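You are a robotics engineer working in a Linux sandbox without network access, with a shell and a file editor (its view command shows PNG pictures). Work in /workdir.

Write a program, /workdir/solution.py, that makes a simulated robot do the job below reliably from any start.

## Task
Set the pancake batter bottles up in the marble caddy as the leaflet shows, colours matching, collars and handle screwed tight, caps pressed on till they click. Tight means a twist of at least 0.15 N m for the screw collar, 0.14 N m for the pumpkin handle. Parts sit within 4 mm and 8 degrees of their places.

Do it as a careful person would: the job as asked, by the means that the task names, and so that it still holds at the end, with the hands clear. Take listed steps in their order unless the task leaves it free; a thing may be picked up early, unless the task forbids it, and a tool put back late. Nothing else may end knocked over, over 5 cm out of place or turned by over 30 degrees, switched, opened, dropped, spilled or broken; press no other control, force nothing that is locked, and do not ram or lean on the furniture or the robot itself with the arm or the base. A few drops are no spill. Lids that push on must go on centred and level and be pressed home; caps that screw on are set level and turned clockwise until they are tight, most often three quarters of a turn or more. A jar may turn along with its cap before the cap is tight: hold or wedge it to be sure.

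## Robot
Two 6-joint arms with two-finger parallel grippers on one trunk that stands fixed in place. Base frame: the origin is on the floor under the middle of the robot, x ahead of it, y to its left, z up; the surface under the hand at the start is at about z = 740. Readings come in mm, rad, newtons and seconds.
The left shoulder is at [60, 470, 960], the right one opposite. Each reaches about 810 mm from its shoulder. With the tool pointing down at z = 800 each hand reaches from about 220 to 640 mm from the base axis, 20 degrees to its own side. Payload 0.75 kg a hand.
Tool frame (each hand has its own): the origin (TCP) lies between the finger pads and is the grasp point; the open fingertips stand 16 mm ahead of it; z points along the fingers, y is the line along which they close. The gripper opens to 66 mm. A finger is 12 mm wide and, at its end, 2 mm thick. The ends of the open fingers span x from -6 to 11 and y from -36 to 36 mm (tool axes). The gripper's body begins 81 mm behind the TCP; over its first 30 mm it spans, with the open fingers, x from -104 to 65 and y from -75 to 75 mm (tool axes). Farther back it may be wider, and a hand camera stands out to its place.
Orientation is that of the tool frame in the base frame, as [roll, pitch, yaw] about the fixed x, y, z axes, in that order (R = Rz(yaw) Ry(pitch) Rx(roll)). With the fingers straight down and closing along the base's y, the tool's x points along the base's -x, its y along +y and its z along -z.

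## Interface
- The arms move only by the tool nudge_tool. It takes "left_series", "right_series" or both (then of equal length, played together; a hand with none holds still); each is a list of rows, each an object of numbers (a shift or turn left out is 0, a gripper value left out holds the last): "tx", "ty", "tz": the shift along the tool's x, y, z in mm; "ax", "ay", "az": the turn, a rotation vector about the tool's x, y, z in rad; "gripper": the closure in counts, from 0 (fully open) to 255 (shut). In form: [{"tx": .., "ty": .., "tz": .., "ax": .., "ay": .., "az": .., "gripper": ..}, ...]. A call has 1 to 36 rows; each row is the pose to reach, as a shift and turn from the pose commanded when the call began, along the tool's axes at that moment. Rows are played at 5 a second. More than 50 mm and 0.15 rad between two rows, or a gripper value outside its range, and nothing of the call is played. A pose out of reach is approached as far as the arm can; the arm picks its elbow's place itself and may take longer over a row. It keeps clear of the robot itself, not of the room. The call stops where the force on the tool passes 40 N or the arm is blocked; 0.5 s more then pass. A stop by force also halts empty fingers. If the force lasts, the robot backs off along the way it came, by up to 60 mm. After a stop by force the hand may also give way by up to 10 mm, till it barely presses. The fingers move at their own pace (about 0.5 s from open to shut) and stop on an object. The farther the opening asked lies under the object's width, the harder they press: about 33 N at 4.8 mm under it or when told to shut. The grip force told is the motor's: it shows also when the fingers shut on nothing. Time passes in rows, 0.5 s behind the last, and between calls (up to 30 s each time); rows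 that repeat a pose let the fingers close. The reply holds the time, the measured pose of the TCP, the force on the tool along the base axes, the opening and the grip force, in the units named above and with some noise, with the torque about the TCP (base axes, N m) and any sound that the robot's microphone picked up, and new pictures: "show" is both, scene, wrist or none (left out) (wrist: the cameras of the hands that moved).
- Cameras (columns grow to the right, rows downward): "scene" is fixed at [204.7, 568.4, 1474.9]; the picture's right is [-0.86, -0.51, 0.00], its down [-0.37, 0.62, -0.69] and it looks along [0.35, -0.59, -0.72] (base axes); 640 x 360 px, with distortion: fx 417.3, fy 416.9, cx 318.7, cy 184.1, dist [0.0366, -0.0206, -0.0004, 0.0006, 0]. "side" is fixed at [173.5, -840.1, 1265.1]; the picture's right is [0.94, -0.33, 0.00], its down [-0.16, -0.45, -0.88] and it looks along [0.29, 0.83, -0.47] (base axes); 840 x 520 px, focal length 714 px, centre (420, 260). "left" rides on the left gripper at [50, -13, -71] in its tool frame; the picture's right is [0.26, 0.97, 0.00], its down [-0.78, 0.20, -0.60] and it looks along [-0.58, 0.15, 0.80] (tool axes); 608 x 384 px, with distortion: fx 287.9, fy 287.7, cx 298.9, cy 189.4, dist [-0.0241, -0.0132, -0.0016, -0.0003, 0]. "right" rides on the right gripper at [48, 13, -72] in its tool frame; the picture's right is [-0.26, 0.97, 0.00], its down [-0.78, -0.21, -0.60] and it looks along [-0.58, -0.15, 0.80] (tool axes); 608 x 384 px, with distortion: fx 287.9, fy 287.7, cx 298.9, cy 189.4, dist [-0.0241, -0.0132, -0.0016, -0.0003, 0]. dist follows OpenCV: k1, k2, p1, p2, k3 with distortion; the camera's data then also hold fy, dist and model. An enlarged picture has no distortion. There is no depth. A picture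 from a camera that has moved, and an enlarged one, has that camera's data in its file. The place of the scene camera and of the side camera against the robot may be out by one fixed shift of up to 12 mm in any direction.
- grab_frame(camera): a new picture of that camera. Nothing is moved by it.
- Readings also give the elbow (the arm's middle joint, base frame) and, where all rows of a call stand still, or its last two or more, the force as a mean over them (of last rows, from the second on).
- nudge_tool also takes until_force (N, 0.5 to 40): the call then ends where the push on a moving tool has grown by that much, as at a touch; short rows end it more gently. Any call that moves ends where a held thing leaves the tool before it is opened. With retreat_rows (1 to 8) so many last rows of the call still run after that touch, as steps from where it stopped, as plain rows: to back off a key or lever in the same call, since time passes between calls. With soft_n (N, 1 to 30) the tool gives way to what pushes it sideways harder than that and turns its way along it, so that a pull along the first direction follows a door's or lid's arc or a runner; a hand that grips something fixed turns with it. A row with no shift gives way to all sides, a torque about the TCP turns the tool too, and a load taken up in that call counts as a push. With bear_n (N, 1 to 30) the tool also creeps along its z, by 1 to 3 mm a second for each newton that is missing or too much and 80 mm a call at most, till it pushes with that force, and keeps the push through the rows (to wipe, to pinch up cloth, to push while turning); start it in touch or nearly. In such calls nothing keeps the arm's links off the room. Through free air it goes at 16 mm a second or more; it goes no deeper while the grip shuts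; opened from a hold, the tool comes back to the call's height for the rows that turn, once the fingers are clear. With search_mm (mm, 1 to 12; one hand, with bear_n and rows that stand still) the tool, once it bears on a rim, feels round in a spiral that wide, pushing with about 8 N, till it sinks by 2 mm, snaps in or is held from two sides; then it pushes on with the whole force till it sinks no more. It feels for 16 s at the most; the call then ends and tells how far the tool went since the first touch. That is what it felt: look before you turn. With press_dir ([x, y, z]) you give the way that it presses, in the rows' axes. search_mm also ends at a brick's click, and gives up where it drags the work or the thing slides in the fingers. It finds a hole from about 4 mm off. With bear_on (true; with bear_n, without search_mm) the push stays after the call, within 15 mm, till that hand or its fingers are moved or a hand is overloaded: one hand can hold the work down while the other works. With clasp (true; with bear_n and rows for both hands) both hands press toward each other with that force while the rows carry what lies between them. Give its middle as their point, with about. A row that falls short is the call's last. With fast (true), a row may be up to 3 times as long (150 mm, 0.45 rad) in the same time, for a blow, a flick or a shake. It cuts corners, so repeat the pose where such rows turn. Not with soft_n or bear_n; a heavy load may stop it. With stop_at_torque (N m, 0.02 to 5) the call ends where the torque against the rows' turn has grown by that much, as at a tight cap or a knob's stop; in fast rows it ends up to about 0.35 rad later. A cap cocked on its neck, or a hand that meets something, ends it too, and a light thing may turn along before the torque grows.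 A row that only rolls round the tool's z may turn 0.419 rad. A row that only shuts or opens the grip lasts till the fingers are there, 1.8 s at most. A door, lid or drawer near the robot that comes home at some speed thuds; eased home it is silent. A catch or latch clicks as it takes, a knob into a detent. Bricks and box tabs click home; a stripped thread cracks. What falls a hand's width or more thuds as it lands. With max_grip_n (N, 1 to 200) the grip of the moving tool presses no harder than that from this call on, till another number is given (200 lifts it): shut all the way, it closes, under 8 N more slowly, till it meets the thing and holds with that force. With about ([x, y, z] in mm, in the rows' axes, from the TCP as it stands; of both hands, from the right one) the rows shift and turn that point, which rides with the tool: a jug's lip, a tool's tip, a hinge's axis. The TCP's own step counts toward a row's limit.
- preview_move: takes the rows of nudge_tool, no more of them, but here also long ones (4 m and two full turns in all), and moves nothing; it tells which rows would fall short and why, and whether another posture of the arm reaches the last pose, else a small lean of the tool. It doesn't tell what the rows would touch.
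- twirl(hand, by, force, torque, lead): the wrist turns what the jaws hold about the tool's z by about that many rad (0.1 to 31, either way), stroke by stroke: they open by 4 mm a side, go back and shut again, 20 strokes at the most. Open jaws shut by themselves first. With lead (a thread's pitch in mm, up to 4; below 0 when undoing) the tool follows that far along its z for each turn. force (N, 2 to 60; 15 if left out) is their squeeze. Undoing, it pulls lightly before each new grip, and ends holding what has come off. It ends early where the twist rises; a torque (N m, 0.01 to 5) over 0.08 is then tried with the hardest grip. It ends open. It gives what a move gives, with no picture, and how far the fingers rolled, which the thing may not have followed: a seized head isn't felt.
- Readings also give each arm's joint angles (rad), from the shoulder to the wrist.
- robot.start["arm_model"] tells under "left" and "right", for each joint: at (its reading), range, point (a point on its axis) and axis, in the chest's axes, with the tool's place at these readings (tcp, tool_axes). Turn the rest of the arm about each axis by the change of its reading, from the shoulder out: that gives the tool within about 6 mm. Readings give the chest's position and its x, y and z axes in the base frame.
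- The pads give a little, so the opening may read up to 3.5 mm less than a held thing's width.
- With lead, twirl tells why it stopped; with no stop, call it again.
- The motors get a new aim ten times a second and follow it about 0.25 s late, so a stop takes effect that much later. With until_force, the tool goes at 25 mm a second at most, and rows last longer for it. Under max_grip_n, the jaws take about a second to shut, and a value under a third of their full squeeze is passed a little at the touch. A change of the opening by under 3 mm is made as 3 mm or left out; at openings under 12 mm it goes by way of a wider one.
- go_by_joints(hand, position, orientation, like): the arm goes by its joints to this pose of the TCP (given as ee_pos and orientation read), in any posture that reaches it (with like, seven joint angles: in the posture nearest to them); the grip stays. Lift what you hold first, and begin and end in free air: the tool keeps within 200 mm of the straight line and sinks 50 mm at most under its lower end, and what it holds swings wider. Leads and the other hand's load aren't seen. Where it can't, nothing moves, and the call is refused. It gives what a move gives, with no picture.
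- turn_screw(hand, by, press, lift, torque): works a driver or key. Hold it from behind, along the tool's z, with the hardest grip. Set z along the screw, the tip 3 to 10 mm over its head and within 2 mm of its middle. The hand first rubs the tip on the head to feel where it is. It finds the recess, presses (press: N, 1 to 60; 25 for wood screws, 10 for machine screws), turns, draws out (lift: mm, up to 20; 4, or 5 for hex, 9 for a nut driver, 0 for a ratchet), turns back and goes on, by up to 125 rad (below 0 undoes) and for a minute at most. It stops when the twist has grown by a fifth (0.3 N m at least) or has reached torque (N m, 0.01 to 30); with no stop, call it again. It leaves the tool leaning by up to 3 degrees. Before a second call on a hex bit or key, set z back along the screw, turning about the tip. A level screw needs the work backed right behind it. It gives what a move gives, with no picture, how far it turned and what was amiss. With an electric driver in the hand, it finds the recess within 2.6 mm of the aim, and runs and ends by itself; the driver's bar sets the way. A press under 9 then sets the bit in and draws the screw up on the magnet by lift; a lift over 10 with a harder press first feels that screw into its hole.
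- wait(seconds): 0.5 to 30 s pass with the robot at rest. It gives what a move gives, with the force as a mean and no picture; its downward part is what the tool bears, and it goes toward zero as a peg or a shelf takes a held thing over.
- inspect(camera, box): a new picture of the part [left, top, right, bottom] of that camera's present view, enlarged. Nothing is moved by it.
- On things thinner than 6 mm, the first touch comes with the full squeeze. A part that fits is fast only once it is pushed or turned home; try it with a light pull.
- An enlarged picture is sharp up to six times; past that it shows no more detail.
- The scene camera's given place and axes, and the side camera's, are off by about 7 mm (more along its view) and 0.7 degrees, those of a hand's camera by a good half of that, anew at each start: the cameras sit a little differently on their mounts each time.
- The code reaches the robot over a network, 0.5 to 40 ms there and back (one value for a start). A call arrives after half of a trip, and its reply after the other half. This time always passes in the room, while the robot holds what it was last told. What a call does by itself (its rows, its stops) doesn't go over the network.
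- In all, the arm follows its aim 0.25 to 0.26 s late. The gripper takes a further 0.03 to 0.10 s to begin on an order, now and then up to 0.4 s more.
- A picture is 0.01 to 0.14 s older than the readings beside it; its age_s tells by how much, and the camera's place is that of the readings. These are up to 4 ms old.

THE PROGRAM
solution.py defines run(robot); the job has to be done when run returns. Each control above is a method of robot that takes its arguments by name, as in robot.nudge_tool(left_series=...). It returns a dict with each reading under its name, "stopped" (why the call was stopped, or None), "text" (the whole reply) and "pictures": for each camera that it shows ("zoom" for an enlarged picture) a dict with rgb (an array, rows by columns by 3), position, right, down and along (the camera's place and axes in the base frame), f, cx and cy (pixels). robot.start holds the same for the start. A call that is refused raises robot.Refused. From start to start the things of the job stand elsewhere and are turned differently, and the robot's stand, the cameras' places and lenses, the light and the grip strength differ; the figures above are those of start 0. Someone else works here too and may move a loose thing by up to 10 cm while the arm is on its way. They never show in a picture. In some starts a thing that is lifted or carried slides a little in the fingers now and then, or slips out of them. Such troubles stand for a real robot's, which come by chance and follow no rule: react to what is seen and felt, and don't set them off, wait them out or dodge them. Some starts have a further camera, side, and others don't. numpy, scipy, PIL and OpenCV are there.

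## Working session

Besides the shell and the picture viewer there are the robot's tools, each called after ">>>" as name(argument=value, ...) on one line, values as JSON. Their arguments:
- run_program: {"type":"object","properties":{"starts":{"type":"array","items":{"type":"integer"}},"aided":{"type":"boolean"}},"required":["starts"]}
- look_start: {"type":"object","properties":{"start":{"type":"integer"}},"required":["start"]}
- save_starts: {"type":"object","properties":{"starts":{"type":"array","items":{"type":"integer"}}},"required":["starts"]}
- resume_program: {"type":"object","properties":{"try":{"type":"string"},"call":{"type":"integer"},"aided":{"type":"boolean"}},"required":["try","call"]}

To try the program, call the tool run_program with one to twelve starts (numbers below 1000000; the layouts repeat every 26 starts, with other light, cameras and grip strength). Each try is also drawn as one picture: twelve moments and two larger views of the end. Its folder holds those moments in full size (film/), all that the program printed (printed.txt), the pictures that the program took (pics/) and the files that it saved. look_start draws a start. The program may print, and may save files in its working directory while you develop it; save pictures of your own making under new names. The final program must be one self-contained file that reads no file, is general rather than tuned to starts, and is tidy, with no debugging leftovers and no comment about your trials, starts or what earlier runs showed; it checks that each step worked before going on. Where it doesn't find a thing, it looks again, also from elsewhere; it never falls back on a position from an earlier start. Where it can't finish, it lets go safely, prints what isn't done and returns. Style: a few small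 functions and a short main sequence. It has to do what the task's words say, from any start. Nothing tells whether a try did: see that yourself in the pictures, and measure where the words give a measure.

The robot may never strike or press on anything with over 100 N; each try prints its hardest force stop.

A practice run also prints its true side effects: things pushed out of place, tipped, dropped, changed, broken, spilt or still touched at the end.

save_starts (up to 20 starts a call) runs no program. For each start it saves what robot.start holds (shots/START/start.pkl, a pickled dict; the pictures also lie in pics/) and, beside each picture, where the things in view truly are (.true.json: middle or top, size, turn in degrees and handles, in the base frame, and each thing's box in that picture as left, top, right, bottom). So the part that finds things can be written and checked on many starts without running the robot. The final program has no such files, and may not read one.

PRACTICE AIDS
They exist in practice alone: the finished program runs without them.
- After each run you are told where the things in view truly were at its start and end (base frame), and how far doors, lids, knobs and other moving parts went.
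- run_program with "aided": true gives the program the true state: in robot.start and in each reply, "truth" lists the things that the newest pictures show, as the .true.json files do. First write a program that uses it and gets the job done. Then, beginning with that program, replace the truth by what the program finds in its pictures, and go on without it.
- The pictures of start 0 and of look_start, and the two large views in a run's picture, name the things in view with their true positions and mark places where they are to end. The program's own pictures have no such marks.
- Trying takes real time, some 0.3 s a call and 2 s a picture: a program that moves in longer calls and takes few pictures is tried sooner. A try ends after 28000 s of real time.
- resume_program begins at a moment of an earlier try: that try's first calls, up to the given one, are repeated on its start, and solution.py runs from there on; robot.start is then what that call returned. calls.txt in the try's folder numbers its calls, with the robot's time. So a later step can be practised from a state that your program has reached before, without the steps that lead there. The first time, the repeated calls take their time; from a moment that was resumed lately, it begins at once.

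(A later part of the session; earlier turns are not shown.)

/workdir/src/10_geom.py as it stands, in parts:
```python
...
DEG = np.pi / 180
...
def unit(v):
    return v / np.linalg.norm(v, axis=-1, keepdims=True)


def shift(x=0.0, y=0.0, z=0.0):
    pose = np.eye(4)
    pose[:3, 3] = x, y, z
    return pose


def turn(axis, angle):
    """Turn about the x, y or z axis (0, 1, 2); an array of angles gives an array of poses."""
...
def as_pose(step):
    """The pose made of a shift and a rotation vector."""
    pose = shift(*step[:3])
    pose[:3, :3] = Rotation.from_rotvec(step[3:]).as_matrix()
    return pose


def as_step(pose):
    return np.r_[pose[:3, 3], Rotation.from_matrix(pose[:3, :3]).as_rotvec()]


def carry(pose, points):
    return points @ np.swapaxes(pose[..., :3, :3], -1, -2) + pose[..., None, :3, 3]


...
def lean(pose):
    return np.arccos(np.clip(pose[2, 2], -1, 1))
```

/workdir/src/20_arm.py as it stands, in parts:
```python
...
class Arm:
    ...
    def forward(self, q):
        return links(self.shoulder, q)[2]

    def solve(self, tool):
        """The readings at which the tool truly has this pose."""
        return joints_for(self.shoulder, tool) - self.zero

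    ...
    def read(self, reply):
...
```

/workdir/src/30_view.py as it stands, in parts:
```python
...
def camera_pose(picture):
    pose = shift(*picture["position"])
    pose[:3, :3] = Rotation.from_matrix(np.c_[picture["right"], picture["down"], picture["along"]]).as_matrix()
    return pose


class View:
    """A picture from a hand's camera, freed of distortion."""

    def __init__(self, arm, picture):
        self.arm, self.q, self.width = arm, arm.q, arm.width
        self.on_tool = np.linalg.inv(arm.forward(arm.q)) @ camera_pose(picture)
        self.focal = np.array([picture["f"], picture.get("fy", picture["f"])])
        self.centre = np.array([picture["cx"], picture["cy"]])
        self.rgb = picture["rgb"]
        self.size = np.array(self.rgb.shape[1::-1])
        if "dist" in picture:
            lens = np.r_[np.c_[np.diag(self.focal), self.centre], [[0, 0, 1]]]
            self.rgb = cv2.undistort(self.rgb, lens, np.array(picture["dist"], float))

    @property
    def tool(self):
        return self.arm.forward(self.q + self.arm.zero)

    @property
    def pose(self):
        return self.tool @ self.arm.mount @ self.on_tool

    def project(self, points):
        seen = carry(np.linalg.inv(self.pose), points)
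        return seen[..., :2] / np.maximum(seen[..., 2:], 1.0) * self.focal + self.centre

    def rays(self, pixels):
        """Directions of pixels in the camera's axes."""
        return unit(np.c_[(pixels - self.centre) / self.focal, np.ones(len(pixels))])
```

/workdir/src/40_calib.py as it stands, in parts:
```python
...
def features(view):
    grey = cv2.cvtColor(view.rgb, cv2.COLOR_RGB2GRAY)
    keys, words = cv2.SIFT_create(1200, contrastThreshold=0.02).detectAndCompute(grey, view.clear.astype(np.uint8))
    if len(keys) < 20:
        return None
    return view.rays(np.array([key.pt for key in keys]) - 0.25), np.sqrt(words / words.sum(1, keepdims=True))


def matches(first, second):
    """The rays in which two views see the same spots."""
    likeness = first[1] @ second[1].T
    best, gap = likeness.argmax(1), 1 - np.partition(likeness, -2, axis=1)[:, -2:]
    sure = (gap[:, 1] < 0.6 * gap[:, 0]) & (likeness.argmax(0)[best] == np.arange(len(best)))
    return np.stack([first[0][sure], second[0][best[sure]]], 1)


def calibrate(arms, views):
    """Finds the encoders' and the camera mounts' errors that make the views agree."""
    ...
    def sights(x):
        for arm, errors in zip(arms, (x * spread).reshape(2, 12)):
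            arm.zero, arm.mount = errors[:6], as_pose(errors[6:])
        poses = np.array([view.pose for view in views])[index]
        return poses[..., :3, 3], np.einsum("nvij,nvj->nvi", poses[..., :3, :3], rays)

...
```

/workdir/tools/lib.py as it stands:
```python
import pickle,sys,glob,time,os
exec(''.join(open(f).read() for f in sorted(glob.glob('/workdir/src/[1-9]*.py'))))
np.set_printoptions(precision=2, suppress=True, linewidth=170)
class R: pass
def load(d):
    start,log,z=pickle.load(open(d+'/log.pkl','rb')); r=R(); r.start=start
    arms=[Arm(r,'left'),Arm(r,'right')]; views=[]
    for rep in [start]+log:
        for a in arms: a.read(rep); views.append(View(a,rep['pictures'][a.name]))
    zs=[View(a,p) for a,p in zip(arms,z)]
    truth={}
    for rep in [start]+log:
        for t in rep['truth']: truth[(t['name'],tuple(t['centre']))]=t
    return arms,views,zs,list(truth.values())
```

View /workdir/tmp/m.png

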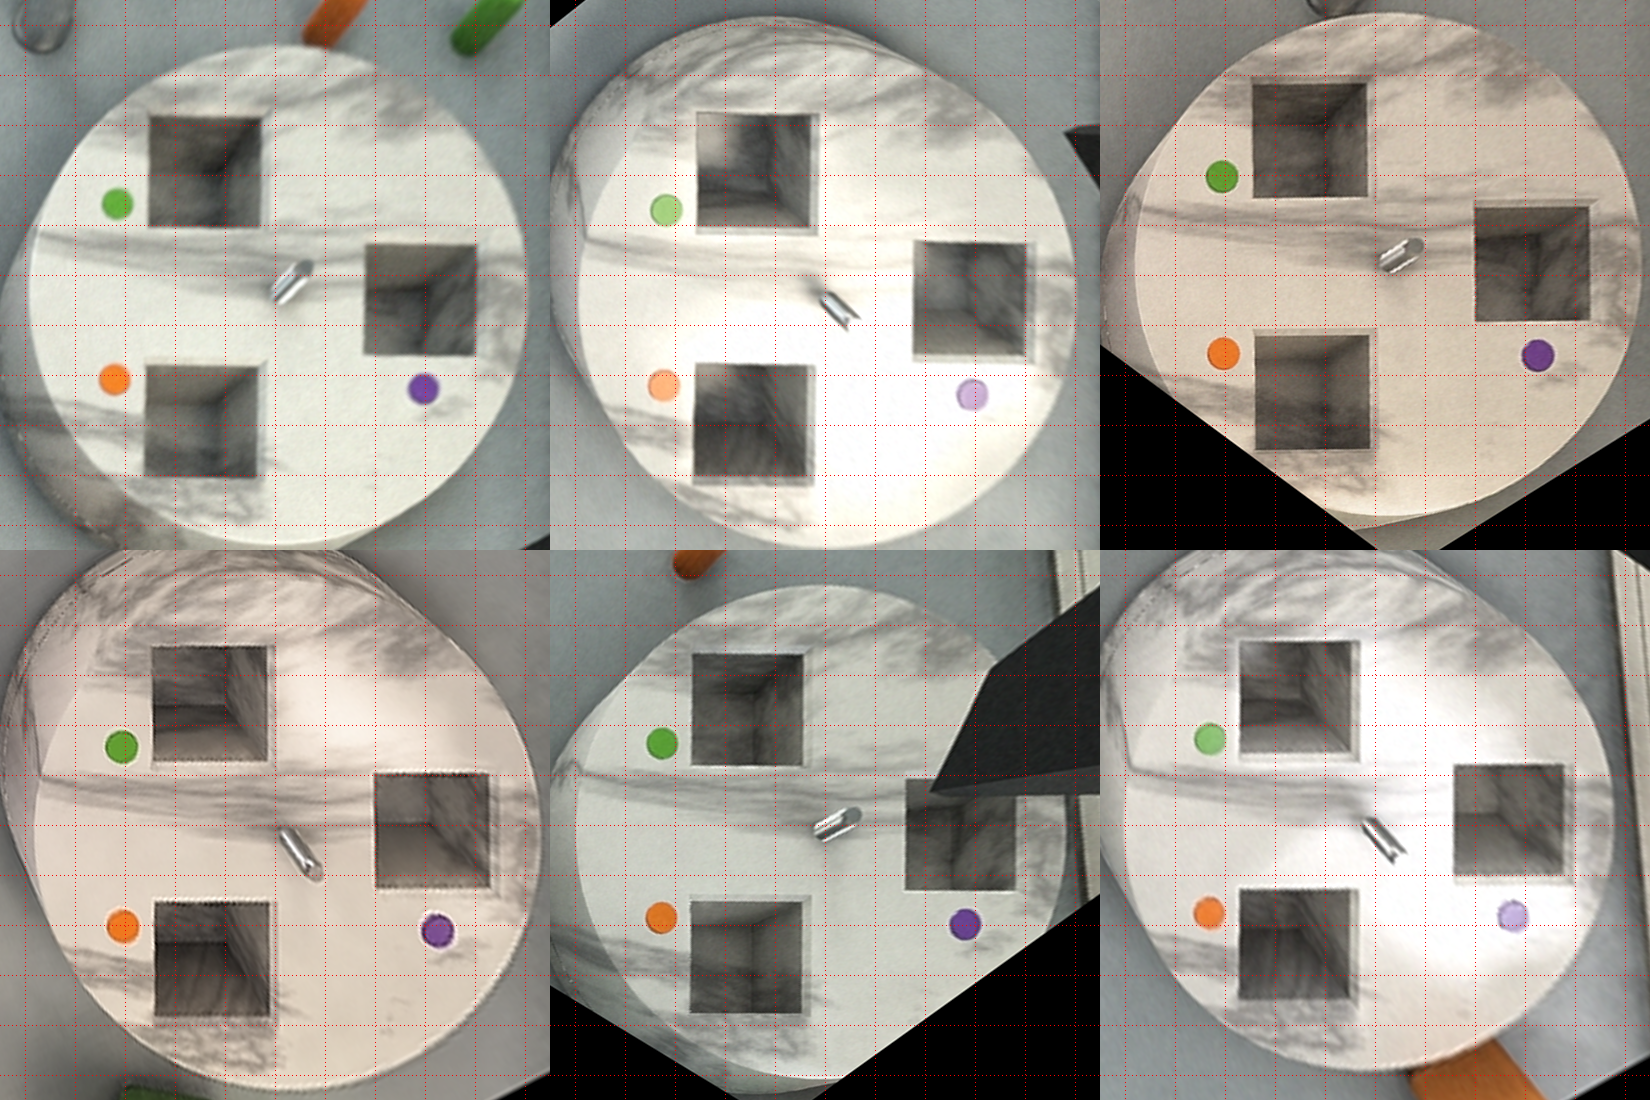

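```bash
cd /workdir && cat > src/25_shapes.py <<'EOF'
# ---------------------------------------------------------------- shapes

TONES = {"purple": (0.3, -1.0, 0.7), "green": (-0.4, 1.0, -0.6), "orange": (0.8, -0.3, -0.5), "dark": (-0.3, -0.3, -0.3)}
COLOURS = ("purple", "green", "orange")
POCKETS = {"purple": (57.7, 0.0), "green": (-28.85, -50.0), "orange": (-28.85, 50.0)}
DOTS = {"purple": (59.0, 35.5), "green": (-64.2, -35.0), "orange": (-64.2, 35.0)}
CADDY_TOP = 35.0


class Piece:
    """A convex piece of a thing; a flat one is a mark on it. tone names its colour, if it has a telling one."""

    def __init__(self, points, tone=None):
        self.points, self.tone = np.array(points, float), tone
        self.middle = self.points.mean(0)
        self.radius = np.linalg.norm(self.points - self.middle, axis=1).max()
        self.flat = np.ptp(self.points[:, 2]) == 0
        self.planes = None if self.flat else np.unique(ConvexHull(self.points).equations.round(4), axis=0)

    def hides(self, eye, points, margin):
        """Which of the points lie behind this piece, grown by the margin; all in its own axes."""
        start = self.planes @ np.r_[eye, 1] - margin
        slope = (points - eye) @ self.planes[:, :3].T + 1e-9
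        reach = -start / slope
        return np.where(slope < 0, reach, 0).max(1) < np.where(slope > 0, reach, 1).min(1).clip(None, 1)


def turned(*profile, at=(0.0, 0.0), sides=40):
    """Points of a turned piece from its (radius, height) pairs."""
    angle = np.arange(sides) * 2 * np.pi / sides
    return np.concatenate([np.c_[at[0] + r * np.cos(angle), at[1] + r * np.sin(angle), np.full(sides, z)] for r, z in profile])


def square(half, corner, z, at=(0.0, 0.0)):
    points = turned((corner, z), sides=20) @ turn(2, np.pi / 20)[:3, :3]
    points[:, :2] += np.sign(points[:, :2]) * (half - corner) + at
    return points


def pieces_of(kind, colour):
    if kind == "bottle":
        return [Piece(np.r_[square(21, 5, 0), square(22, 6, 2), square(22, 6, 74), turned((14, 86))], colour),
                Piece(turned((13.5, 86), (13.5, 102))), Piece(turned((8.2, 102), (8.2, 108), (6.2, 110)))]
    if kind == "nozzle":
        return [Piece(turned((13, 0), (13, 2))), Piece(turned((10.5, 2), (10.5, 11), (6, 26))),
                Piece(turned((4, 26), (4, 37), (3, 38)))]
    if kind == "collar":
        return [Piece(turned((19, 0), (19, 18), (18, 20)), colour), Piece(turned((11.2, 20)))]
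    if kind == "cap":
        return [Piece(turned((8, 0), (8, 17), (6, 21)), colour)]
    if kind == "handle":
        bulge = [(21 * np.cos(a), 150 + 17 * np.sin(a)) for a in np.linspace(-1.2, 1.2, 9)]
        return [Piece(turned((7, 0), (7, 135)), "dark"), Piece(turned(*bulge), "orange")]
    if kind == "caddy":
        return [Piece(turned((100, 0), (100, CADDY_TOP), sides=90)), Piece(turned((4, CADDY_TOP), (4, CADDY_TOP + 15))),
                *(Piece(square(22.5, 0.1, CADDY_TOP, at), "dark") for at in POCKETS.values()),
                *(Piece(turned((6.2, CADDY_TOP), at=at), colour) for colour, at in DOTS.items())]
    return [Piece(np.r_[square(32, 5, 0), square(32, 5, 40)], "orange"), Piece(turned((8, 40)), "dark")]


class Thing:
    """A thing on the table. Its z is its own axis, with the origin in the middle of its foot."""

    def __init__(self, kind, colour=None, pose=None):
        self.kind, self.colour, self.pose = kind, colour, pose
        self.pieces = pieces_of(kind, colour)

    def __str__(self):
        return f"{self.colour or ''} {self.kind}".strip()


FINGER = Piece([(-3, 0, 16), (9, 0, 16), (-3, 2, 16), (9, 2, 16), (31, 0, -50), (31, 22, -50), (-25, 0, -50), (-25, 22, -50)])


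def fingers(tool, width):
    return [(FINGER, tool @ np.diag([1, side, 1, 1]) @ shift(y=width / 2)) for side in (1, -1)]


EOF
cat > src/50_fit.py <<'EOF'
# ---------------------------------------------------------------- fitting shapes to pictures

def outline(thing, view, others=(), spacing=1.5):
    """The thing's edges as the view would show them: points, their outward normals in the picture, and tones."""
    points, normals, tones = [], [], []
    for piece in thing.pieces:
        corners = carry(thing.pose, piece.points)
        pixels = view.project(corners)
        ring = cv2.convexHull(pixels.astype(np.float32), returnPoints=False)[:, 0]
        corners, sides = corners[np.r_[ring, ring[0]]], np.diff(pixels[np.r_[ring, ring[0]]], axis=0)
        way = np.r_[0, np.cumsum(np.linalg.norm(sides, axis=1) + 1e-6)]
        stops = np.arange(0.1, way[-1], max(spacing * view.scale(corners[0]), way[-1] / 100, 2))
        points.append(np.stack([np.interp(stops, way, c) for c in corners.T], 1))
        normals.append(unit(sides[np.searchsorted(way, stops) - 1]) @ [[0, -1], [1, 0]])
        tones.append(np.tile(TONES.get(piece.tone, (0, 0, 0)), (len(stops), 1)))
    points, normals, tones = map(np.concatenate, (points, normals, tones))
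    solids = [(piece, t.pose) for t in (thing, *others) for piece in t.pieces if not piece.flat]
    seen = view.shows(points, solids)
    return points[seen], normals[seen], tones[seen]


def contrast(picture, pixels, normals, tones):
    """How clearly an edge with these normals, and this tone inside it, runs through the pixels."""
    def rise(way):
        inner, outer = ((pixels + side * way).astype(np.float32) for side in (-0.7, 0.7))
        return cv2.remap(picture, inner, None, cv2.INTER_LINEAR) - cv2.remap(picture, outer, None, cv2.INTER_LINEAR)

    across, along, toned = rise(normals), rise(normals @ [[0, 1], [-1, 0]]), tones.any(-1)
    return np.where(toned, (across * tones).sum(-1) - 0.5 * np.abs((along * tones).sum(-1)),
                    (np.linalg.norm(across, axis=-1) - np.linalg.norm(along, axis=-1)) / 1.7)


def slopes(thing, view, points):
    """How the points' pixels move with a shift and a turn of the thing in its own axes."""
    own, pixels = carry(np.linalg.inv(thing.pose), points), view.project(points)
    return np.stack([view.project(carry(thing.pose @ as_pose(1e-3 * e), own)) - pixels for e in np.eye(6)], -1) / 1e-3


def agreement(thing, views, others=(), steps=np.zeros((1, 6)), blur=0.5):
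    """How much of the thing's outline the views bear out, for each small step of its pose."""
    total, count = np.zeros(len(steps)), 15
    for view in views:
        points, normals, tones = outline(thing, view, others, 3.0)
        if len(points) > 3:
            width = max(blur * view.scale(points[0]), 0.8)
            pixels = view.project(points) + np.einsum("nij,kj->kni", slopes(thing, view, points), steps)
            total += np.tanh(contrast(view.blurred(width), pixels, normals, tones) * width / 6).sum(1)
            count += len(points)
    return total / count


def refine(things, views, doubts, others=(), reaches=(2.0, 1.2, 0.7, 0.4, 0.3)):
    """Moves the things' outlines onto the edges nearby. Each view may be off by a little of its own."""
    priors, count = [thing.pose for thing in things], 6 * len(things)
    spread = np.r_[np.ravel(doubts), np.full(2 * len(views), 0.002)]
    offsets = np.zeros((len(views), 2))
    for reach in reaches:
        drift = np.r_[np.ravel([as_step(np.linalg.inv(p) @ t.pose) for p, t in zip(priors, things)]), offsets.ravel()]
        normal, pull = np.diag(spread ** -2.0), -drift / spread ** 2
        for (k, thing), (v, view) in itertools.product(enumerate(things), enumerate(views)):
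            points, normals, tones = outline(thing, view, [t for t in (*things, *others) if t is not thing])
            if len(points) < 4:
                continue
            scale = view.scale(points[0])
            near = max(reach * scale, 0.8)
            scan, width = np.linspace(-2.5, 2.5, 21) * near, max(near / 3, 0.8)
            pixels = view.project(points) + offsets[v] * view.focal + scan[:, None, None] * normals
            edge = contrast(view.blurred(width), pixels, normals, tones) * width
            peak = (edge[1:-1] > edge[:-2]) & (edge[1:-1] >= edge[2:])
            clear = peak * np.tanh(edge[1:-1] / 10) * np.exp(-0.5 * (scan[1:-1, None] / near) ** 2)
            best, each = clear.argmax(0), np.arange(len(points))
            low, top, high = (edge[best + i, each] for i in range(3))
            miss = scan[best + 1] + (scan[1] - scan[0]) * (high - low) / np.maximum(4 * top - 2 * low - 2 * high, 1e-6) * peak[best, each]
            rows = np.zeros((len(points), len(spread)))
            rows[:, 6 * k:6 * k + 6] = np.einsum("ni,nij->nj", normals, slopes(thing, view, points))
            rows[:, count + 2 * v:count + 2 * v + 2] = normals * view.focal
            weight = clear[best, each].clip(0) / (1 + (0.4 * scale) ** 2)
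            normal, pull = normal + rows.T * weight @ rows, pull + rows.T @ (weight * miss)
        step = np.linalg.solve(normal, pull)
        offsets += step[count:].reshape(-1, 2)
        for thing, own in zip(things, step[:count].reshape(-1, 6)):
            thing.pose = thing.pose @ as_pose(own)
    return offsets, np.sqrt(np.diag(np.linalg.inv(normal)))[:count]


EOF
python3 - <<'EOF'
import re
s=open('/workdir/src/30_view.py').read()
s=s[:s.index('class View')]+'''class View:
    """A picture from a hand's camera, freed of distortion."""

    def __init__(self, arm, picture, arms):
        self.arm, self.hands = arm, {a: (a.forward(a.q), a.q, a.width) for a in arms}
        self.on_tool = np.linalg.inv(arm.forward(arm.q)) @ camera_pose(picture)
        self.focal = np.array([picture["f"], picture.get("fy", picture["f"])])
        self.centre = np.array([picture["cx"], picture["cy"]])
        self.rgb, self.blurs = picture["rgb"], {}
        self.size = np.array(self.rgb.shape[1::-1])
        if "dist" in picture:
            lens = np.r_[np.c_[np.diag(self.focal), self.centre], [[0, 0, 1]]]
            self.rgb = cv2.undistort(self.rgb, lens, np.array(picture["dist"], float))
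        self.place()

    def place(self):
        """Works out where the camera and the fingers were, by the arms' calibration."""
        tools = {arm: arm.forward(q + arm.zero) for arm, (_, q, _) in self.hands.items()}
        self.fingers = [f for arm, (_, _, width) in self.hands.items() for f in fingers(tools[arm], width)]
        self.pose = tools[self.arm] @ self.arm.mount @ self.on_tool
        self.inverse, self.eye = np.linalg.inv(self.pose), self.pose[:3, 3]
        return self.pose

    def project(self, points):
        seen = carry(self.inverse, points)
        return seen[..., :2] / np.maximum(seen[..., 2:], 1.0) * self.focal + self.centre

    def rays(self, pixels):
        """Directions of pixels in the camera's axes."""
        return unit(np.c_[(pixels - self.centre) / self.focal, np.ones(len(pixels))])

    def scale(self, point):
        """Pixels to a millimetre at this point."""
        return self.focal[0] / np.linalg.norm(point - self.eye)

    def blurred(self, width):
        key = round(3 * np.log(width))
        if key not in self.blurs:
            self.blurs[key] = cv2.GaussianBlur(self.rgb.astype(np.float32), (0, 0), np.exp(key / 3))
        return self.blurs[key]

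    def shows(self, points, solids=()):
        """Which points are in the picture, and behind no finger and none of the solids."""
        seen = (np.abs(self.project(points) - self.size / 2) < self.size / 2 - 5).all(-1)
        ways = unit(points - self.eye)
        for margin, group in ((1.5, self.fingers), (-0.15, solids)):
            for piece, pose in group:
                middle = pose[:3, :3] @ piece.middle + pose[:3, 3] - self.eye
                near = seen & (middle @ middle - (ways @ middle) ** 2 < (piece.radius + 3) ** 2)
                if near.any():
                    own = carry(np.linalg.inv(pose), np.r_[[self.eye], points[near]])
                    seen[near] = ~piece.hides(own[0], own[1:], margin)
        return seen


'''
open('/workdir/src/30_view.py','w').write(s)
s=open('/workdir/src/40_calib.py').read()
s=s.replace("view.pose for view","view.place() for view")
open('/workdir/src/40_calib.py','w').write(s)
s=open('/workdir/tools/lib.py').read()
s=s.replace("""        for a in arms: a.read(rep); views.append(View(a,rep['pictures'][a.name]))""","""        for a in arms: a.read(rep)
        views+=[View(a,rep['pictures'][a.name],arms) for a in arms]""").replace("View(a,p)","View(a,p,arms)")
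s=s.replace("    truth={}","""    if os.path.exists(d+'/cal.pkl'):
        for a,(zz,m) in zip(arms,pickle.load(open(d+'/cal.pkl','rb'))): a.zero,a.mount=zz,m
        for v in views+zs: v.place()
    truth={}""")
s+='''
def draw(view,things,others=(),off=(0,0),gamma=0.8,up=1):
    im=cv2.resize((255*(view.rgb/255.)**gamma).astype(np.uint8),None,fx=up,fy=up,interpolation=cv2.INTER_CUBIC)
    for t in things:
        p,n,_=outline(t,view,[o for o in (*things,*others) if o is not t])
        for u in (view.project(p)+np.array(off)*view.focal+.5)*up-.5: cv2.circle(im,tuple((u*16).astype(int)),10,(255,0,0),-1,cv2.LINE_AA,4)
    return im
def mont(ims,cols,f='tmp/m.png'):
    ims=list(ims)+[ims[0]*0]*(-len(ims)%cols)
    cv2.imwrite(f,np.vstack([np.hstack(ims[i:i+cols]) for i in range(0,len(ims),cols)])[...,::-1])
'''
open('/workdir/tools/lib.py','w').write(s)
EOF
cat > tmp/t5.py <<'EOF'
exec(open('tools/lib.py').read())
ims=[]
for s in range(8):
    arms,views,zs,truth=load(f'runs/010_start{s}')
    c=[t for t in truth if t['name']=='marble caddy'][0]
    T=Thing('caddy',pose=shift(*c['centre'][:2],740)); t=time.time()
    g=np.array([(x,y,z,0,0,0) for x in range(-15,16,3) for y in range(-15,16,3) for z in range(-6,7,3)],float)
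    sc=agreement(T,views,steps=g,blur=1.5); T.pose=T.pose@as_pose(g[sc.argmax()]); t1=time.time()-t
    off,sd=refine([T],views+zs,[[10,10,10,.05,.05,.05]])
    st=as_step(T.pose); print(s,st[:3]-[*c['centre'][:2],740],np.degrees(st[3:]),sc.max().round(2),agreement(T,views).round(2),'off px',(off*288).std(0),off[-2:].ravel()*288,sd[:3],round(t1,1),round(time.time()-t,1))
    if s<3: ims+=[draw(v,[T],off=o) for v,o in zip(zs,off[-2:])]
mont(ims,2)
EOF
python3 tmp/t5.py
```

```text
0 [ 0.24  8.77 -0.72] [ 0.02 -0.16  0.8 ] 0.89 [0.89] off px [0.2  0.32] [0.22 0.21 0.09 0.2 ] [0.14 0.15 0.16] 0.3 0.6
1 [ 1.24 -1.89  3.79] [ 0.33 -0.59 -0.33] 0.86 [0.87] off px [0.28 0.21] [0.16 0.02 0.18 0.28] [0.14 0.14 0.17] 0.3 0.6
2 [-8.36  2.57 -0.4 ] [-0.16 -0.46  0.14] 0.83 [0.84] off px [0.47 0.22] [ 0.54 -0.15 -0.25  0.23] [0.14 0.15 0.16] 0.4 0.7
3 [ 0.1   2.36 -3.91] [-0.01  0.33  0.22] 0.88 [0.87] off px [0.28 0.21] [-0.07  0.38  0.08 -0.08] [0.15 0.14 0.17] 0.3 0.6
4 [-3.34 -2.2  -1.51] [ 0.12 -0.05 -0.54] 0.86 [0.88] off px [0.28 0.29] [0.55 0.02 0.   0.04] [0.14 0.14 0.16] 0.5 1.0
5 [-3.67 -5.42  0.28] [-0.07 -0.29 -0.62] 0.89 [0.89] off px [0.25 0.21] [ 0.03  0.14 -0.11 -0.26] [0.14 0.14 0.16] 0.4 0.7
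6 [ 6.32 -7.68  1.35] [-0.09 -0.27 -0.78] 0.83 [0.87] off px [0.18 0.23] [0.26 0.32 0.02 0.13] [0.14 0.15 0.16] 0.3 0.9
7 [ 3.91 -2.41  2.69] [ 0.11 -0.43 -0.25] 0.87 [0.87] off px [0.46 0.23] [-0.12  0.14  0.14  0.08] [0.14 0.14 0.16] 0.5 0.9
```

View /workdir/tmp/m.png

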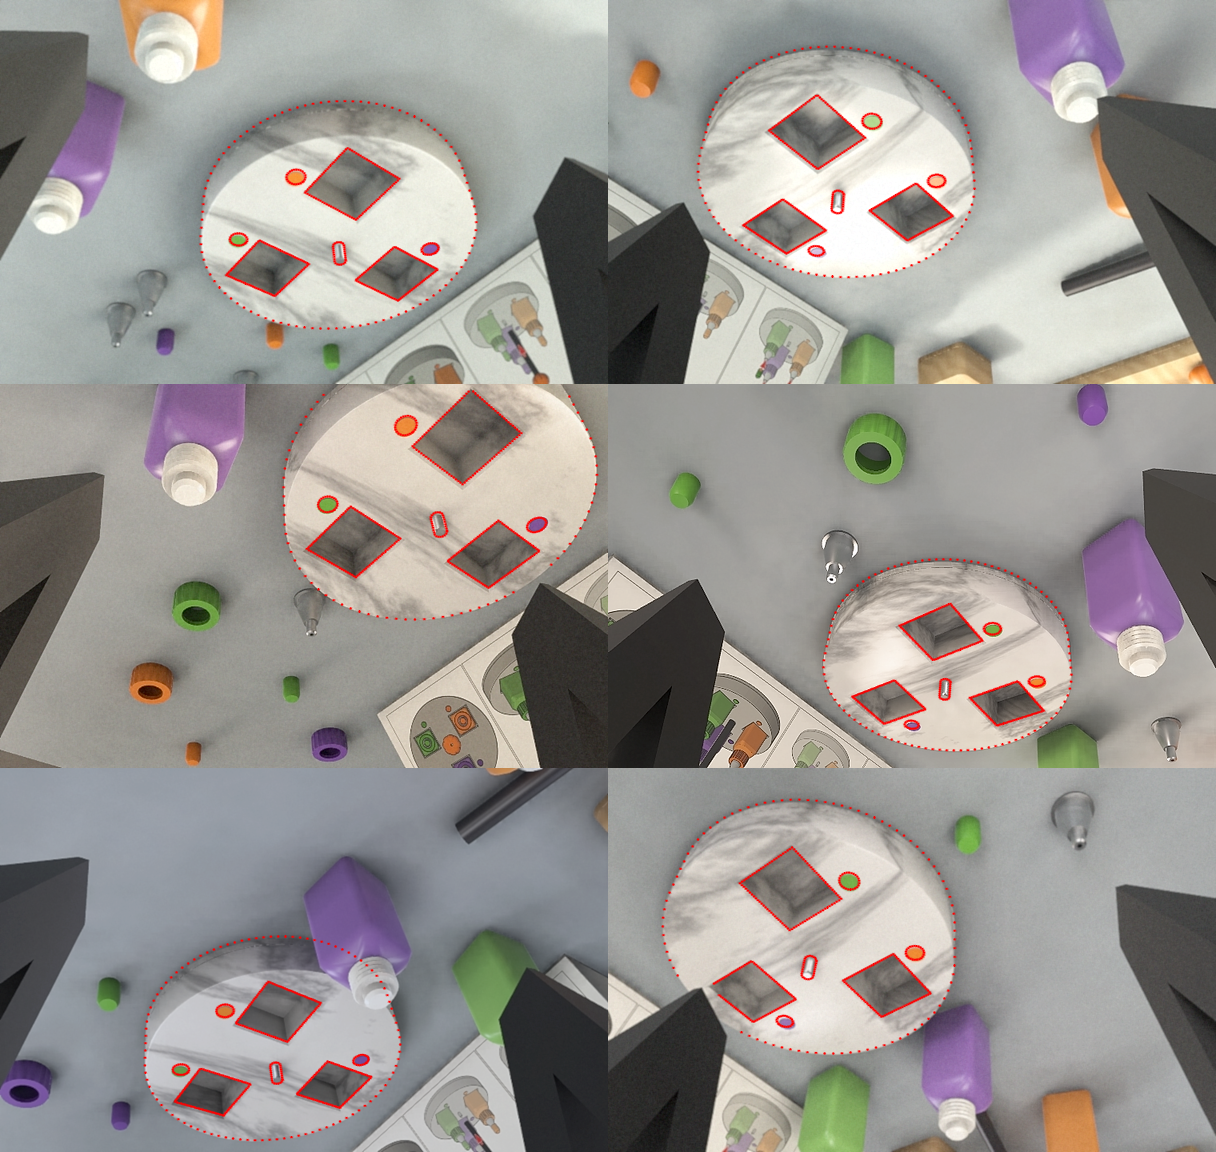

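```bash
cd /workdir && cat >> tools/lib.py <<'EOF'
KIND={'batter bottle':'bottle','piping nozzle':'nozzle','screw collar':'collar','nozzle cap':'cap','pumpkin handle':'handle','marble caddy':'caddy','handle rest':'rest'}
def from_truth(truth,views):
    c=[t for t in truth if t['name']=='marble caddy'][0]
    T=Thing('caddy',pose=shift(*c['centre'][:2],740)); P0=T.pose
    g=np.array([(x,y,z,0,0,0) for x in range(-15,16,3) for y in range(-15,16,3) for z in range(-6,7,3)],float)
    T.pose=T.pose@as_pose(g[agreement(T,views,steps=g,blur=1.5).argmax()]); refine([T],views,[[10,10,10,.05,.05,.05]])
    W=T.pose@np.linalg.inv(P0); T.truth=c; things=[T]
    g=np.array([(x,y,z,0,0,0) for x in range(-4,5,2) for y in range(-4,5,2) for z in range(-2,3,2)],float)
    for t in truth:
        k=KIND.get(t['name'])
        if k in(None,'caddy'): continue
        P=W@shift(*t['centre'][:2],740)@turn(2,t['yaw']*DEG)
        if k=='handle': P=W@shift(*t['centre'])@turn(2,(t['yaw']-90)*DEG)@turn(1,t['tilt']*DEG)@shift(z=-87.5)
        best=max((Thing(k,c,P) for c in (COLOURS if k in('bottle','collar','cap') else [None])),key=lambda o:agreement(o,views,steps=g,blur=1).max())
        best.pose=P@as_pose(g[agreement(best,views,steps=g,blur=1).argmax()]); best.truth=t; things.append(best)
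    return things
EOF
cat > tmp/t6.py <<'EOF'
exec(open('tools/lib.py').read())
ims=[]
for s in range(8):
    arms,views,zs,truth=load(f'runs/010_start{s}')
    things=from_truth(truth,views)
    for T in things[1:]:
        refine([T],views+zs,[[5,5,5,.003,.003,.1 if T.kind in('bottle','rest') else 1e-4] if T.kind!='handle' else [5,5,5,.1,.1,1e-4]],[o for o in things if o is not T])
    U=[T for T in things if T.kind!='handle']
    A=np.array([T.pose[:3,3] for T in U]); B=np.array([[*T.truth['centre'][:2],740] for T in U])
    Rr=Rotation.align_vectors(B-B.mean(0),A-A.mean(0))[0]; e=Rr.apply(A-A.mean(0))-(B-B.mean(0))
    print(s,'rot',np.degrees(Rr.inv().as_rotvec()),'origin',Rr.inv().apply(-B.mean(0))+A.mean(0),'rms',np.sqrt((e**2).mean(0)),'scale',(np.linalg.norm(A-A.mean(0))/np.linalg.norm(B-B.mean(0))).round(4))
    if s<3:
        for T,x in zip(U,e): print('    ',T,x,agreement(T,views,[o for o in things if o is not T]).round(2))
    H=[T for T in things if T.kind=='handle'][0]; print('   handle',H.truth,agreement(H,views).round(2),np.degrees(lean(H.pose)).round(1))
    if s==0: ims+=[draw(v,things,up=1) for v in zs+[views[2],views[14],views[7],views[11]]]
mont(ims,2)
EOF
python3 tmp/t6.py
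```

```text
0 rot [0.06 0.02 0.77] origin [0.43 1.95 0.14] rms [0.48 0.36 0.34] scale 1.0005
     caddy [-0.5   0.24 -0.7 ] [0.89]
     orange bottle [ 0.57 -0.73  0.13] [0.85]
     nozzle [-0.39 -0.4  -0.33] [0.49]
     green bottle [ 0.78 -0.07  0.52] [0.86]
     nozzle [-0.27 -0.15  0.05] [0.49]
     purple bottle [-0.39  0.54  0.12] [0.85]
     nozzle [-0.62  0.33 -0.22] [0.49]
     orange collar [0.04 0.21 0.3 ] [0.95]
     orange cap [ 0.   -0.36  0.22] [0.93]
     green collar [ 0.45 -0.15 -0.07] [0.94]
     green cap [ 0.15 -0.17  0.56] [0.91]
     purple collar [ 0.86 -0.14 -0.26] [0.92]
     purple cap [-0.19  0.44  0.05] [0.86]
     rest [-0.5   0.4  -0.35] [0.87]
   handle {'name': 'pumpkin handle', 'centre': [395.0, 235.0, 755.0], 'size': [42.0, 42.0, 175.0], 'yaw': -87.0, 'tilt': 85, 'foot_top_z': [720.0, 790.0]} [0.9] 85.1
1 rot [ 0.11 -0.35 -0.43] origin [5.68 2.94 0.35] rms [0.55 0.42 0.38] scale 1.0018
     caddy [-0.37  0.63 -0.22] [0.87]
     orange bottle [-0.12  0.54 -0.59] [0.87]
     nozzle [-0.36 -0.07  0.6 ] [0.62]
     green bottle [0.4  0.59 0.27] [0.83]
     nozzle [-0.55 -0.09 -0.24] [0.49]
     purple bottle [-0.19 -0.3   0.24] [0.85]
     nozzle [-0.56 -0.42  0.2 ] [0.52]
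     orange collar [ 0.89 -0.34 -0.38] [0.97]
     orange cap [-0.01 -0.62  0.  ] [0.94]
     green collar [ 0.86 -0.25 -0.62] [0.95]
     green cap [-0.15 -0.16  0.16] [0.91]
     purple collar [ 0.45 -0.3   0.17] [0.93]
     purple cap [-0.98  0.11  0.66] [0.9]
     rest [ 0.68  0.69 -0.23] [0.85]
   handle {'name': 'pumpkin handle', 'centre': [735.0, 413.0, 755.0], 'size': [42.0, 42.0, 175.0], 'yaw': 43.0, 'tilt': 85, 'foot_top_z': [720.0, 790.0]} [0.58] 83.5
2 rot [-0.13 -0.3   0.21] origin [-3.94 -1.49 -3.37] rms [0.82 1.33 0.75] scale 1.0048
     caddy [-0.63  0.33 -0.19] [0.86]
     orange bottle [1.37 2.8  0.13] [0.88]
     nozzle [-1.19 -0.36  0.51] [0.56]
     green bottle [1.16 0.82 0.22] [0.8]
     nozzle [-0.77 -1.7   0.79] [0.49]
     purple bottle [0.04 1.82 0.44] [0.82]
     nozzle [-0.49 -0.52  0.06] [0.57]
     orange collar [ 0.36 -0.76 -0.34] [0.95]
     orange cap [-0.57 -0.23  0.92] [0.94]
     green collar [ 0.61 -2.06 -1.96] [0.9]
     green cap [-0.77  0.43  0.19] [0.89]
     purple collar [ 0.25 -0.85  0.04] [0.93]
     purple cap [-0.66 -1.2   0.46] [0.88]
     rest [ 1.29  1.49 -1.26] [0.83]
   handle {'name': 'pumpkin handle', 'centre': [567.0, 241.0, 755.0], 'size': [42.0, 42.0, 175.0], 'yaw': 165.0, 'tilt': 85, 'foot_top_z': [720.0, 790.0]} [0.63] 85.9
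3 rot [-0.19  0.46  0.04] origin [-4.84 -1.17  1.08] rms [0.54 0.53 0.4 ] scale 1.0019
   handle {'name': 'pumpkin handle', 'centre': [625.0, 358.0, 755.0], 'size': [42.0, 42.0, 175.0], 'yaw': -154.0, 'tilt': 85, 'foot_top_z': [720.0, 790.0]} [0.74] 84.9
4 rot [-0.06  0.33 -0.63] origin [-6.5   2.76  1.84] rms [0.54 0.41 0.52] scale 1.002
   handle {'name': 'pumpkin handle', 'centre': [338.0, 226.0, 755.0], 'size': [42.0, 42.0, 175.0], 'yaw': 4.0, 'tilt': 85, 'foot_top_z': [720.0, 790.0]} [0.67] 84.5
5 rot [-0.22 -0.11 -0.76] origin [-2.76 -1.76 -0.31] rms [0.6  0.74 0.37] scale 1.003
   handle {'name': 'pumpkin handle', 'centre': [745.0, 428.0, 755.0], 'size': [42.0, 42.0, 175.0], 'yaw': -7.0, 'tilt': 85, 'foot_top_z': [720.0, 790.0]} [0.86] 85.0
6 rot [-0.2  -0.11 -0.9 ] origin [ 8.51 -1.68  0.26] rms [0.27 0.62 0.34] scale 0.9985
   handle {'name': 'pumpkin handle', 'centre': [538.0, 367.0, 766.0], 'size': [42.0, 42.0, 175.0], 'yaw': 36.0, 'tilt': 94, 'foot_top_z': [735.0, 796.0]} [0.73] 94.5
7 rot [-0.19 -0.07 -0.46] origin [ 5.62 -1.11  2.28] rms [0.61 0.87 0.46] scale 1.0023
   handle {'name': 'pumpkin handle', 'centre': [385.0, 160.0, 755.0], 'size': [42.0, 42.0, 175.0], 'yaw': 2.0, 'tilt': 85, 'foot_top_z': [720.0, 790.0]} [0.68] 86.8
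```

View /workdir/tmp/m.png

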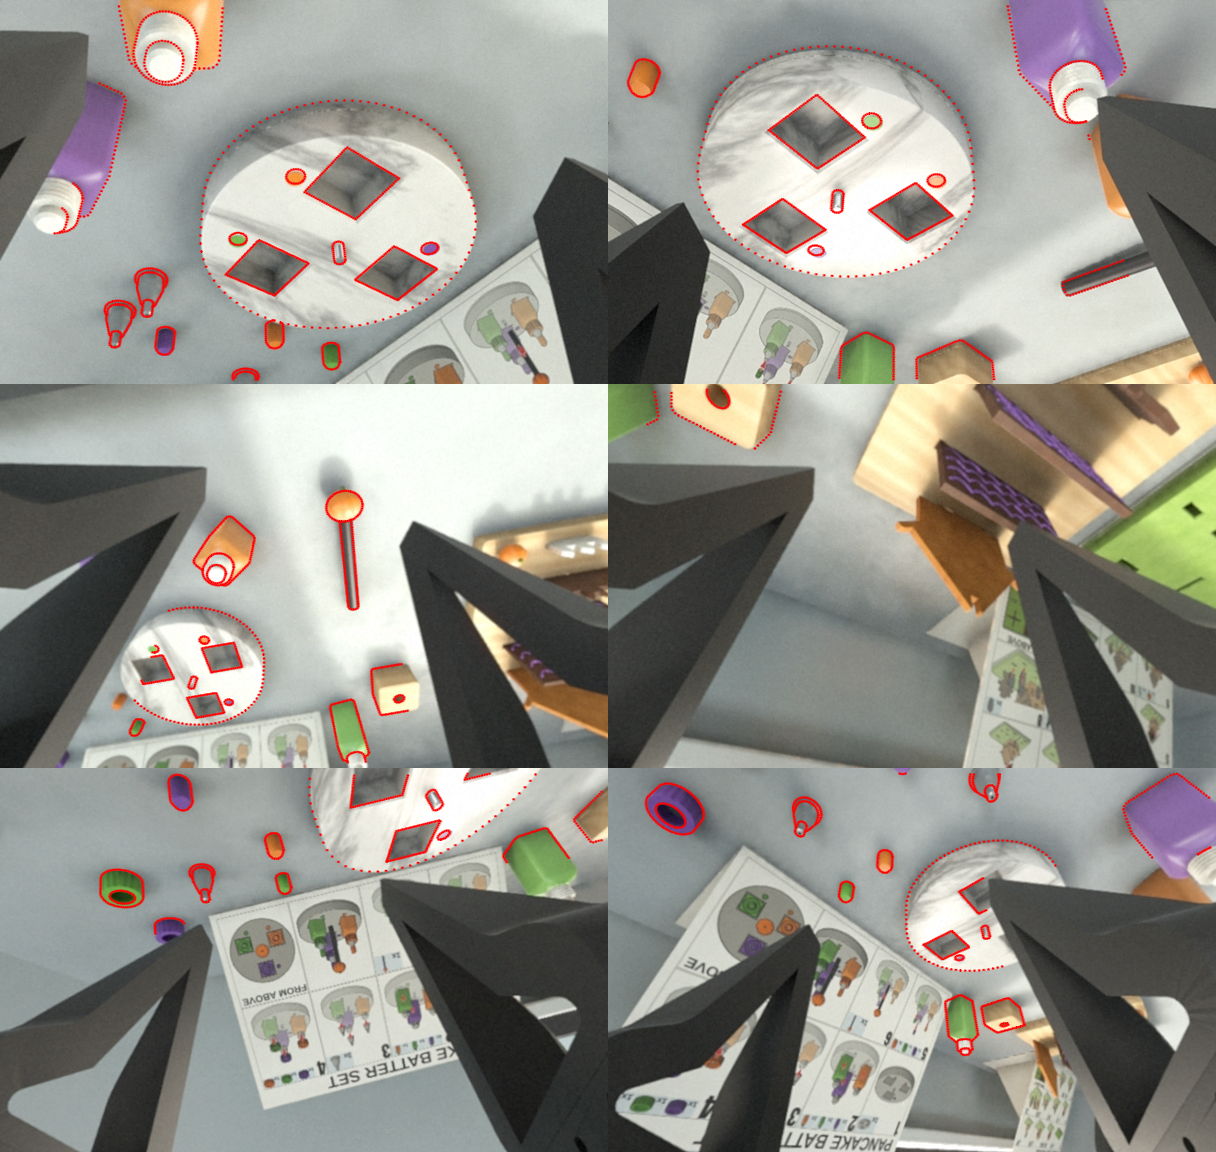

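```bash
cd /workdir
cat > tmp/t7.py <<'EOF'
exec(open('tools/lib.py').read())
ims=[]
for s in range(6):
    arms,views,zs,truth=load(f'runs/010_start{s}')
    for a in arms:
        vs=[v for v in views if v.arm is a]; m=np.ones(vs[0].rgb.shape[:2],np.uint8)
        for p,T in fingers(a.forward(vs[0].hands[a][1]+a.zero),66): cv2.fillConvexPoly(m,cv2.convexHull(vs[0].project(carry(T,p.points)).astype(np.int32)),0)
        for v in vs: v.clear=cv2.erode(m,np.ones((15,15)))
    F=[features(v) for v in views]; P=[]
    for i,j in itertools.combinations(range(len(views)),2):
        if not(F[i] and F[j]): continue
        r=matches(F[i],F[j])
        if len(r)<12: continue
        a,b=r[:,0]@views[i].pose[:3,:3].T,r[:,1]@views[j].pose[:3,:3].T; t=views[j].eye-views[i].eye; n=np.cross(a,b); nn=np.linalg.norm(n,axis=1)+1e-9
        d=np.einsum('ni,ni->n',np.cross(t,b),n)/nn**2; gap=np.abs(n@t)/nn
        ok=(gap<1)&(nn>0.2)&(d>80); P.append(views[i].eye+a[ok]*d[ok,None])
    P=np.concatenate(P); im=np.full((700,450,3),255,np.uint8)
    cells,cnt=np.unique(np.round(P/12),axis=0,return_counts=True)
    for c,n in sorted(zip((cells*12).tolist(),cnt),key=lambda x:x[0][2]):
        if n>=2 and c[2]>750: cv2.circle(im,(int(c[0]/2)-50,int(450-c[1]/2)),3,tuple(int(x) for x in cv2.applyColorMap(np.uint8([[np.clip(c[2]-740,0,255)]]),cv2.COLORMAP_JET)[0,0,::-1]),-1)
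    for t in truth:
        c=t['centre']; box=cv2.boxPoints(((c[0]/2-50,450-c[1]/2),(t['size'][0]/2,t['size'][1]/2),-t['yaw'])); cv2.polylines(im,[box.astype(np.int32)],True,(0,0,0))
    ims.append(im); print(len(P),[ (t['centre'],t['size']) for t in truth if t['name']=='leaflet'],set(t['name'] for t in truth)-set(KIND))
mont(ims[:4],4)
EOF
python3 tmp/t7.py
```

```text
3005 [([785.0, -51.0, 873.0], [420.0, 193.0, 265.0])] {'roof biscuit', 'leaflet', 'bat biscuit', 'plain gingerbread gable', 'sugar pumpkin', 'fence biscuit'}
2584 [([790.0, 81.0, 873.0], [420.0, 193.0, 265.0])] {'roof biscuit', 'fence biscuit', 'leaflet', 'bat biscuit', 'sugar pumpkin'}
2175 [] {'roof biscuit', 'fence biscuit', 'bat biscuit', 'plain gingerbread gable', 'sugar pumpkin'}
2242 [([829.0, 84.0, 873.0], [420.0, 193.0, 265.0])] {'roof biscuit', 'fence biscuit', 'leaflet', 'bat biscuit', 'sugar pumpkin'}
2629 [] {'roof biscuit', 'fence biscuit', 'bat biscuit', 'plain gingerbread gable', 'sugar pumpkin'}
2551 [([792.0, -10.0, 873.0], [420.0, 193.0, 265.0])] {'roof biscuit', 'fence biscuit', 'leaflet', 'bat biscuit', 'sugar pumpkin'}
```

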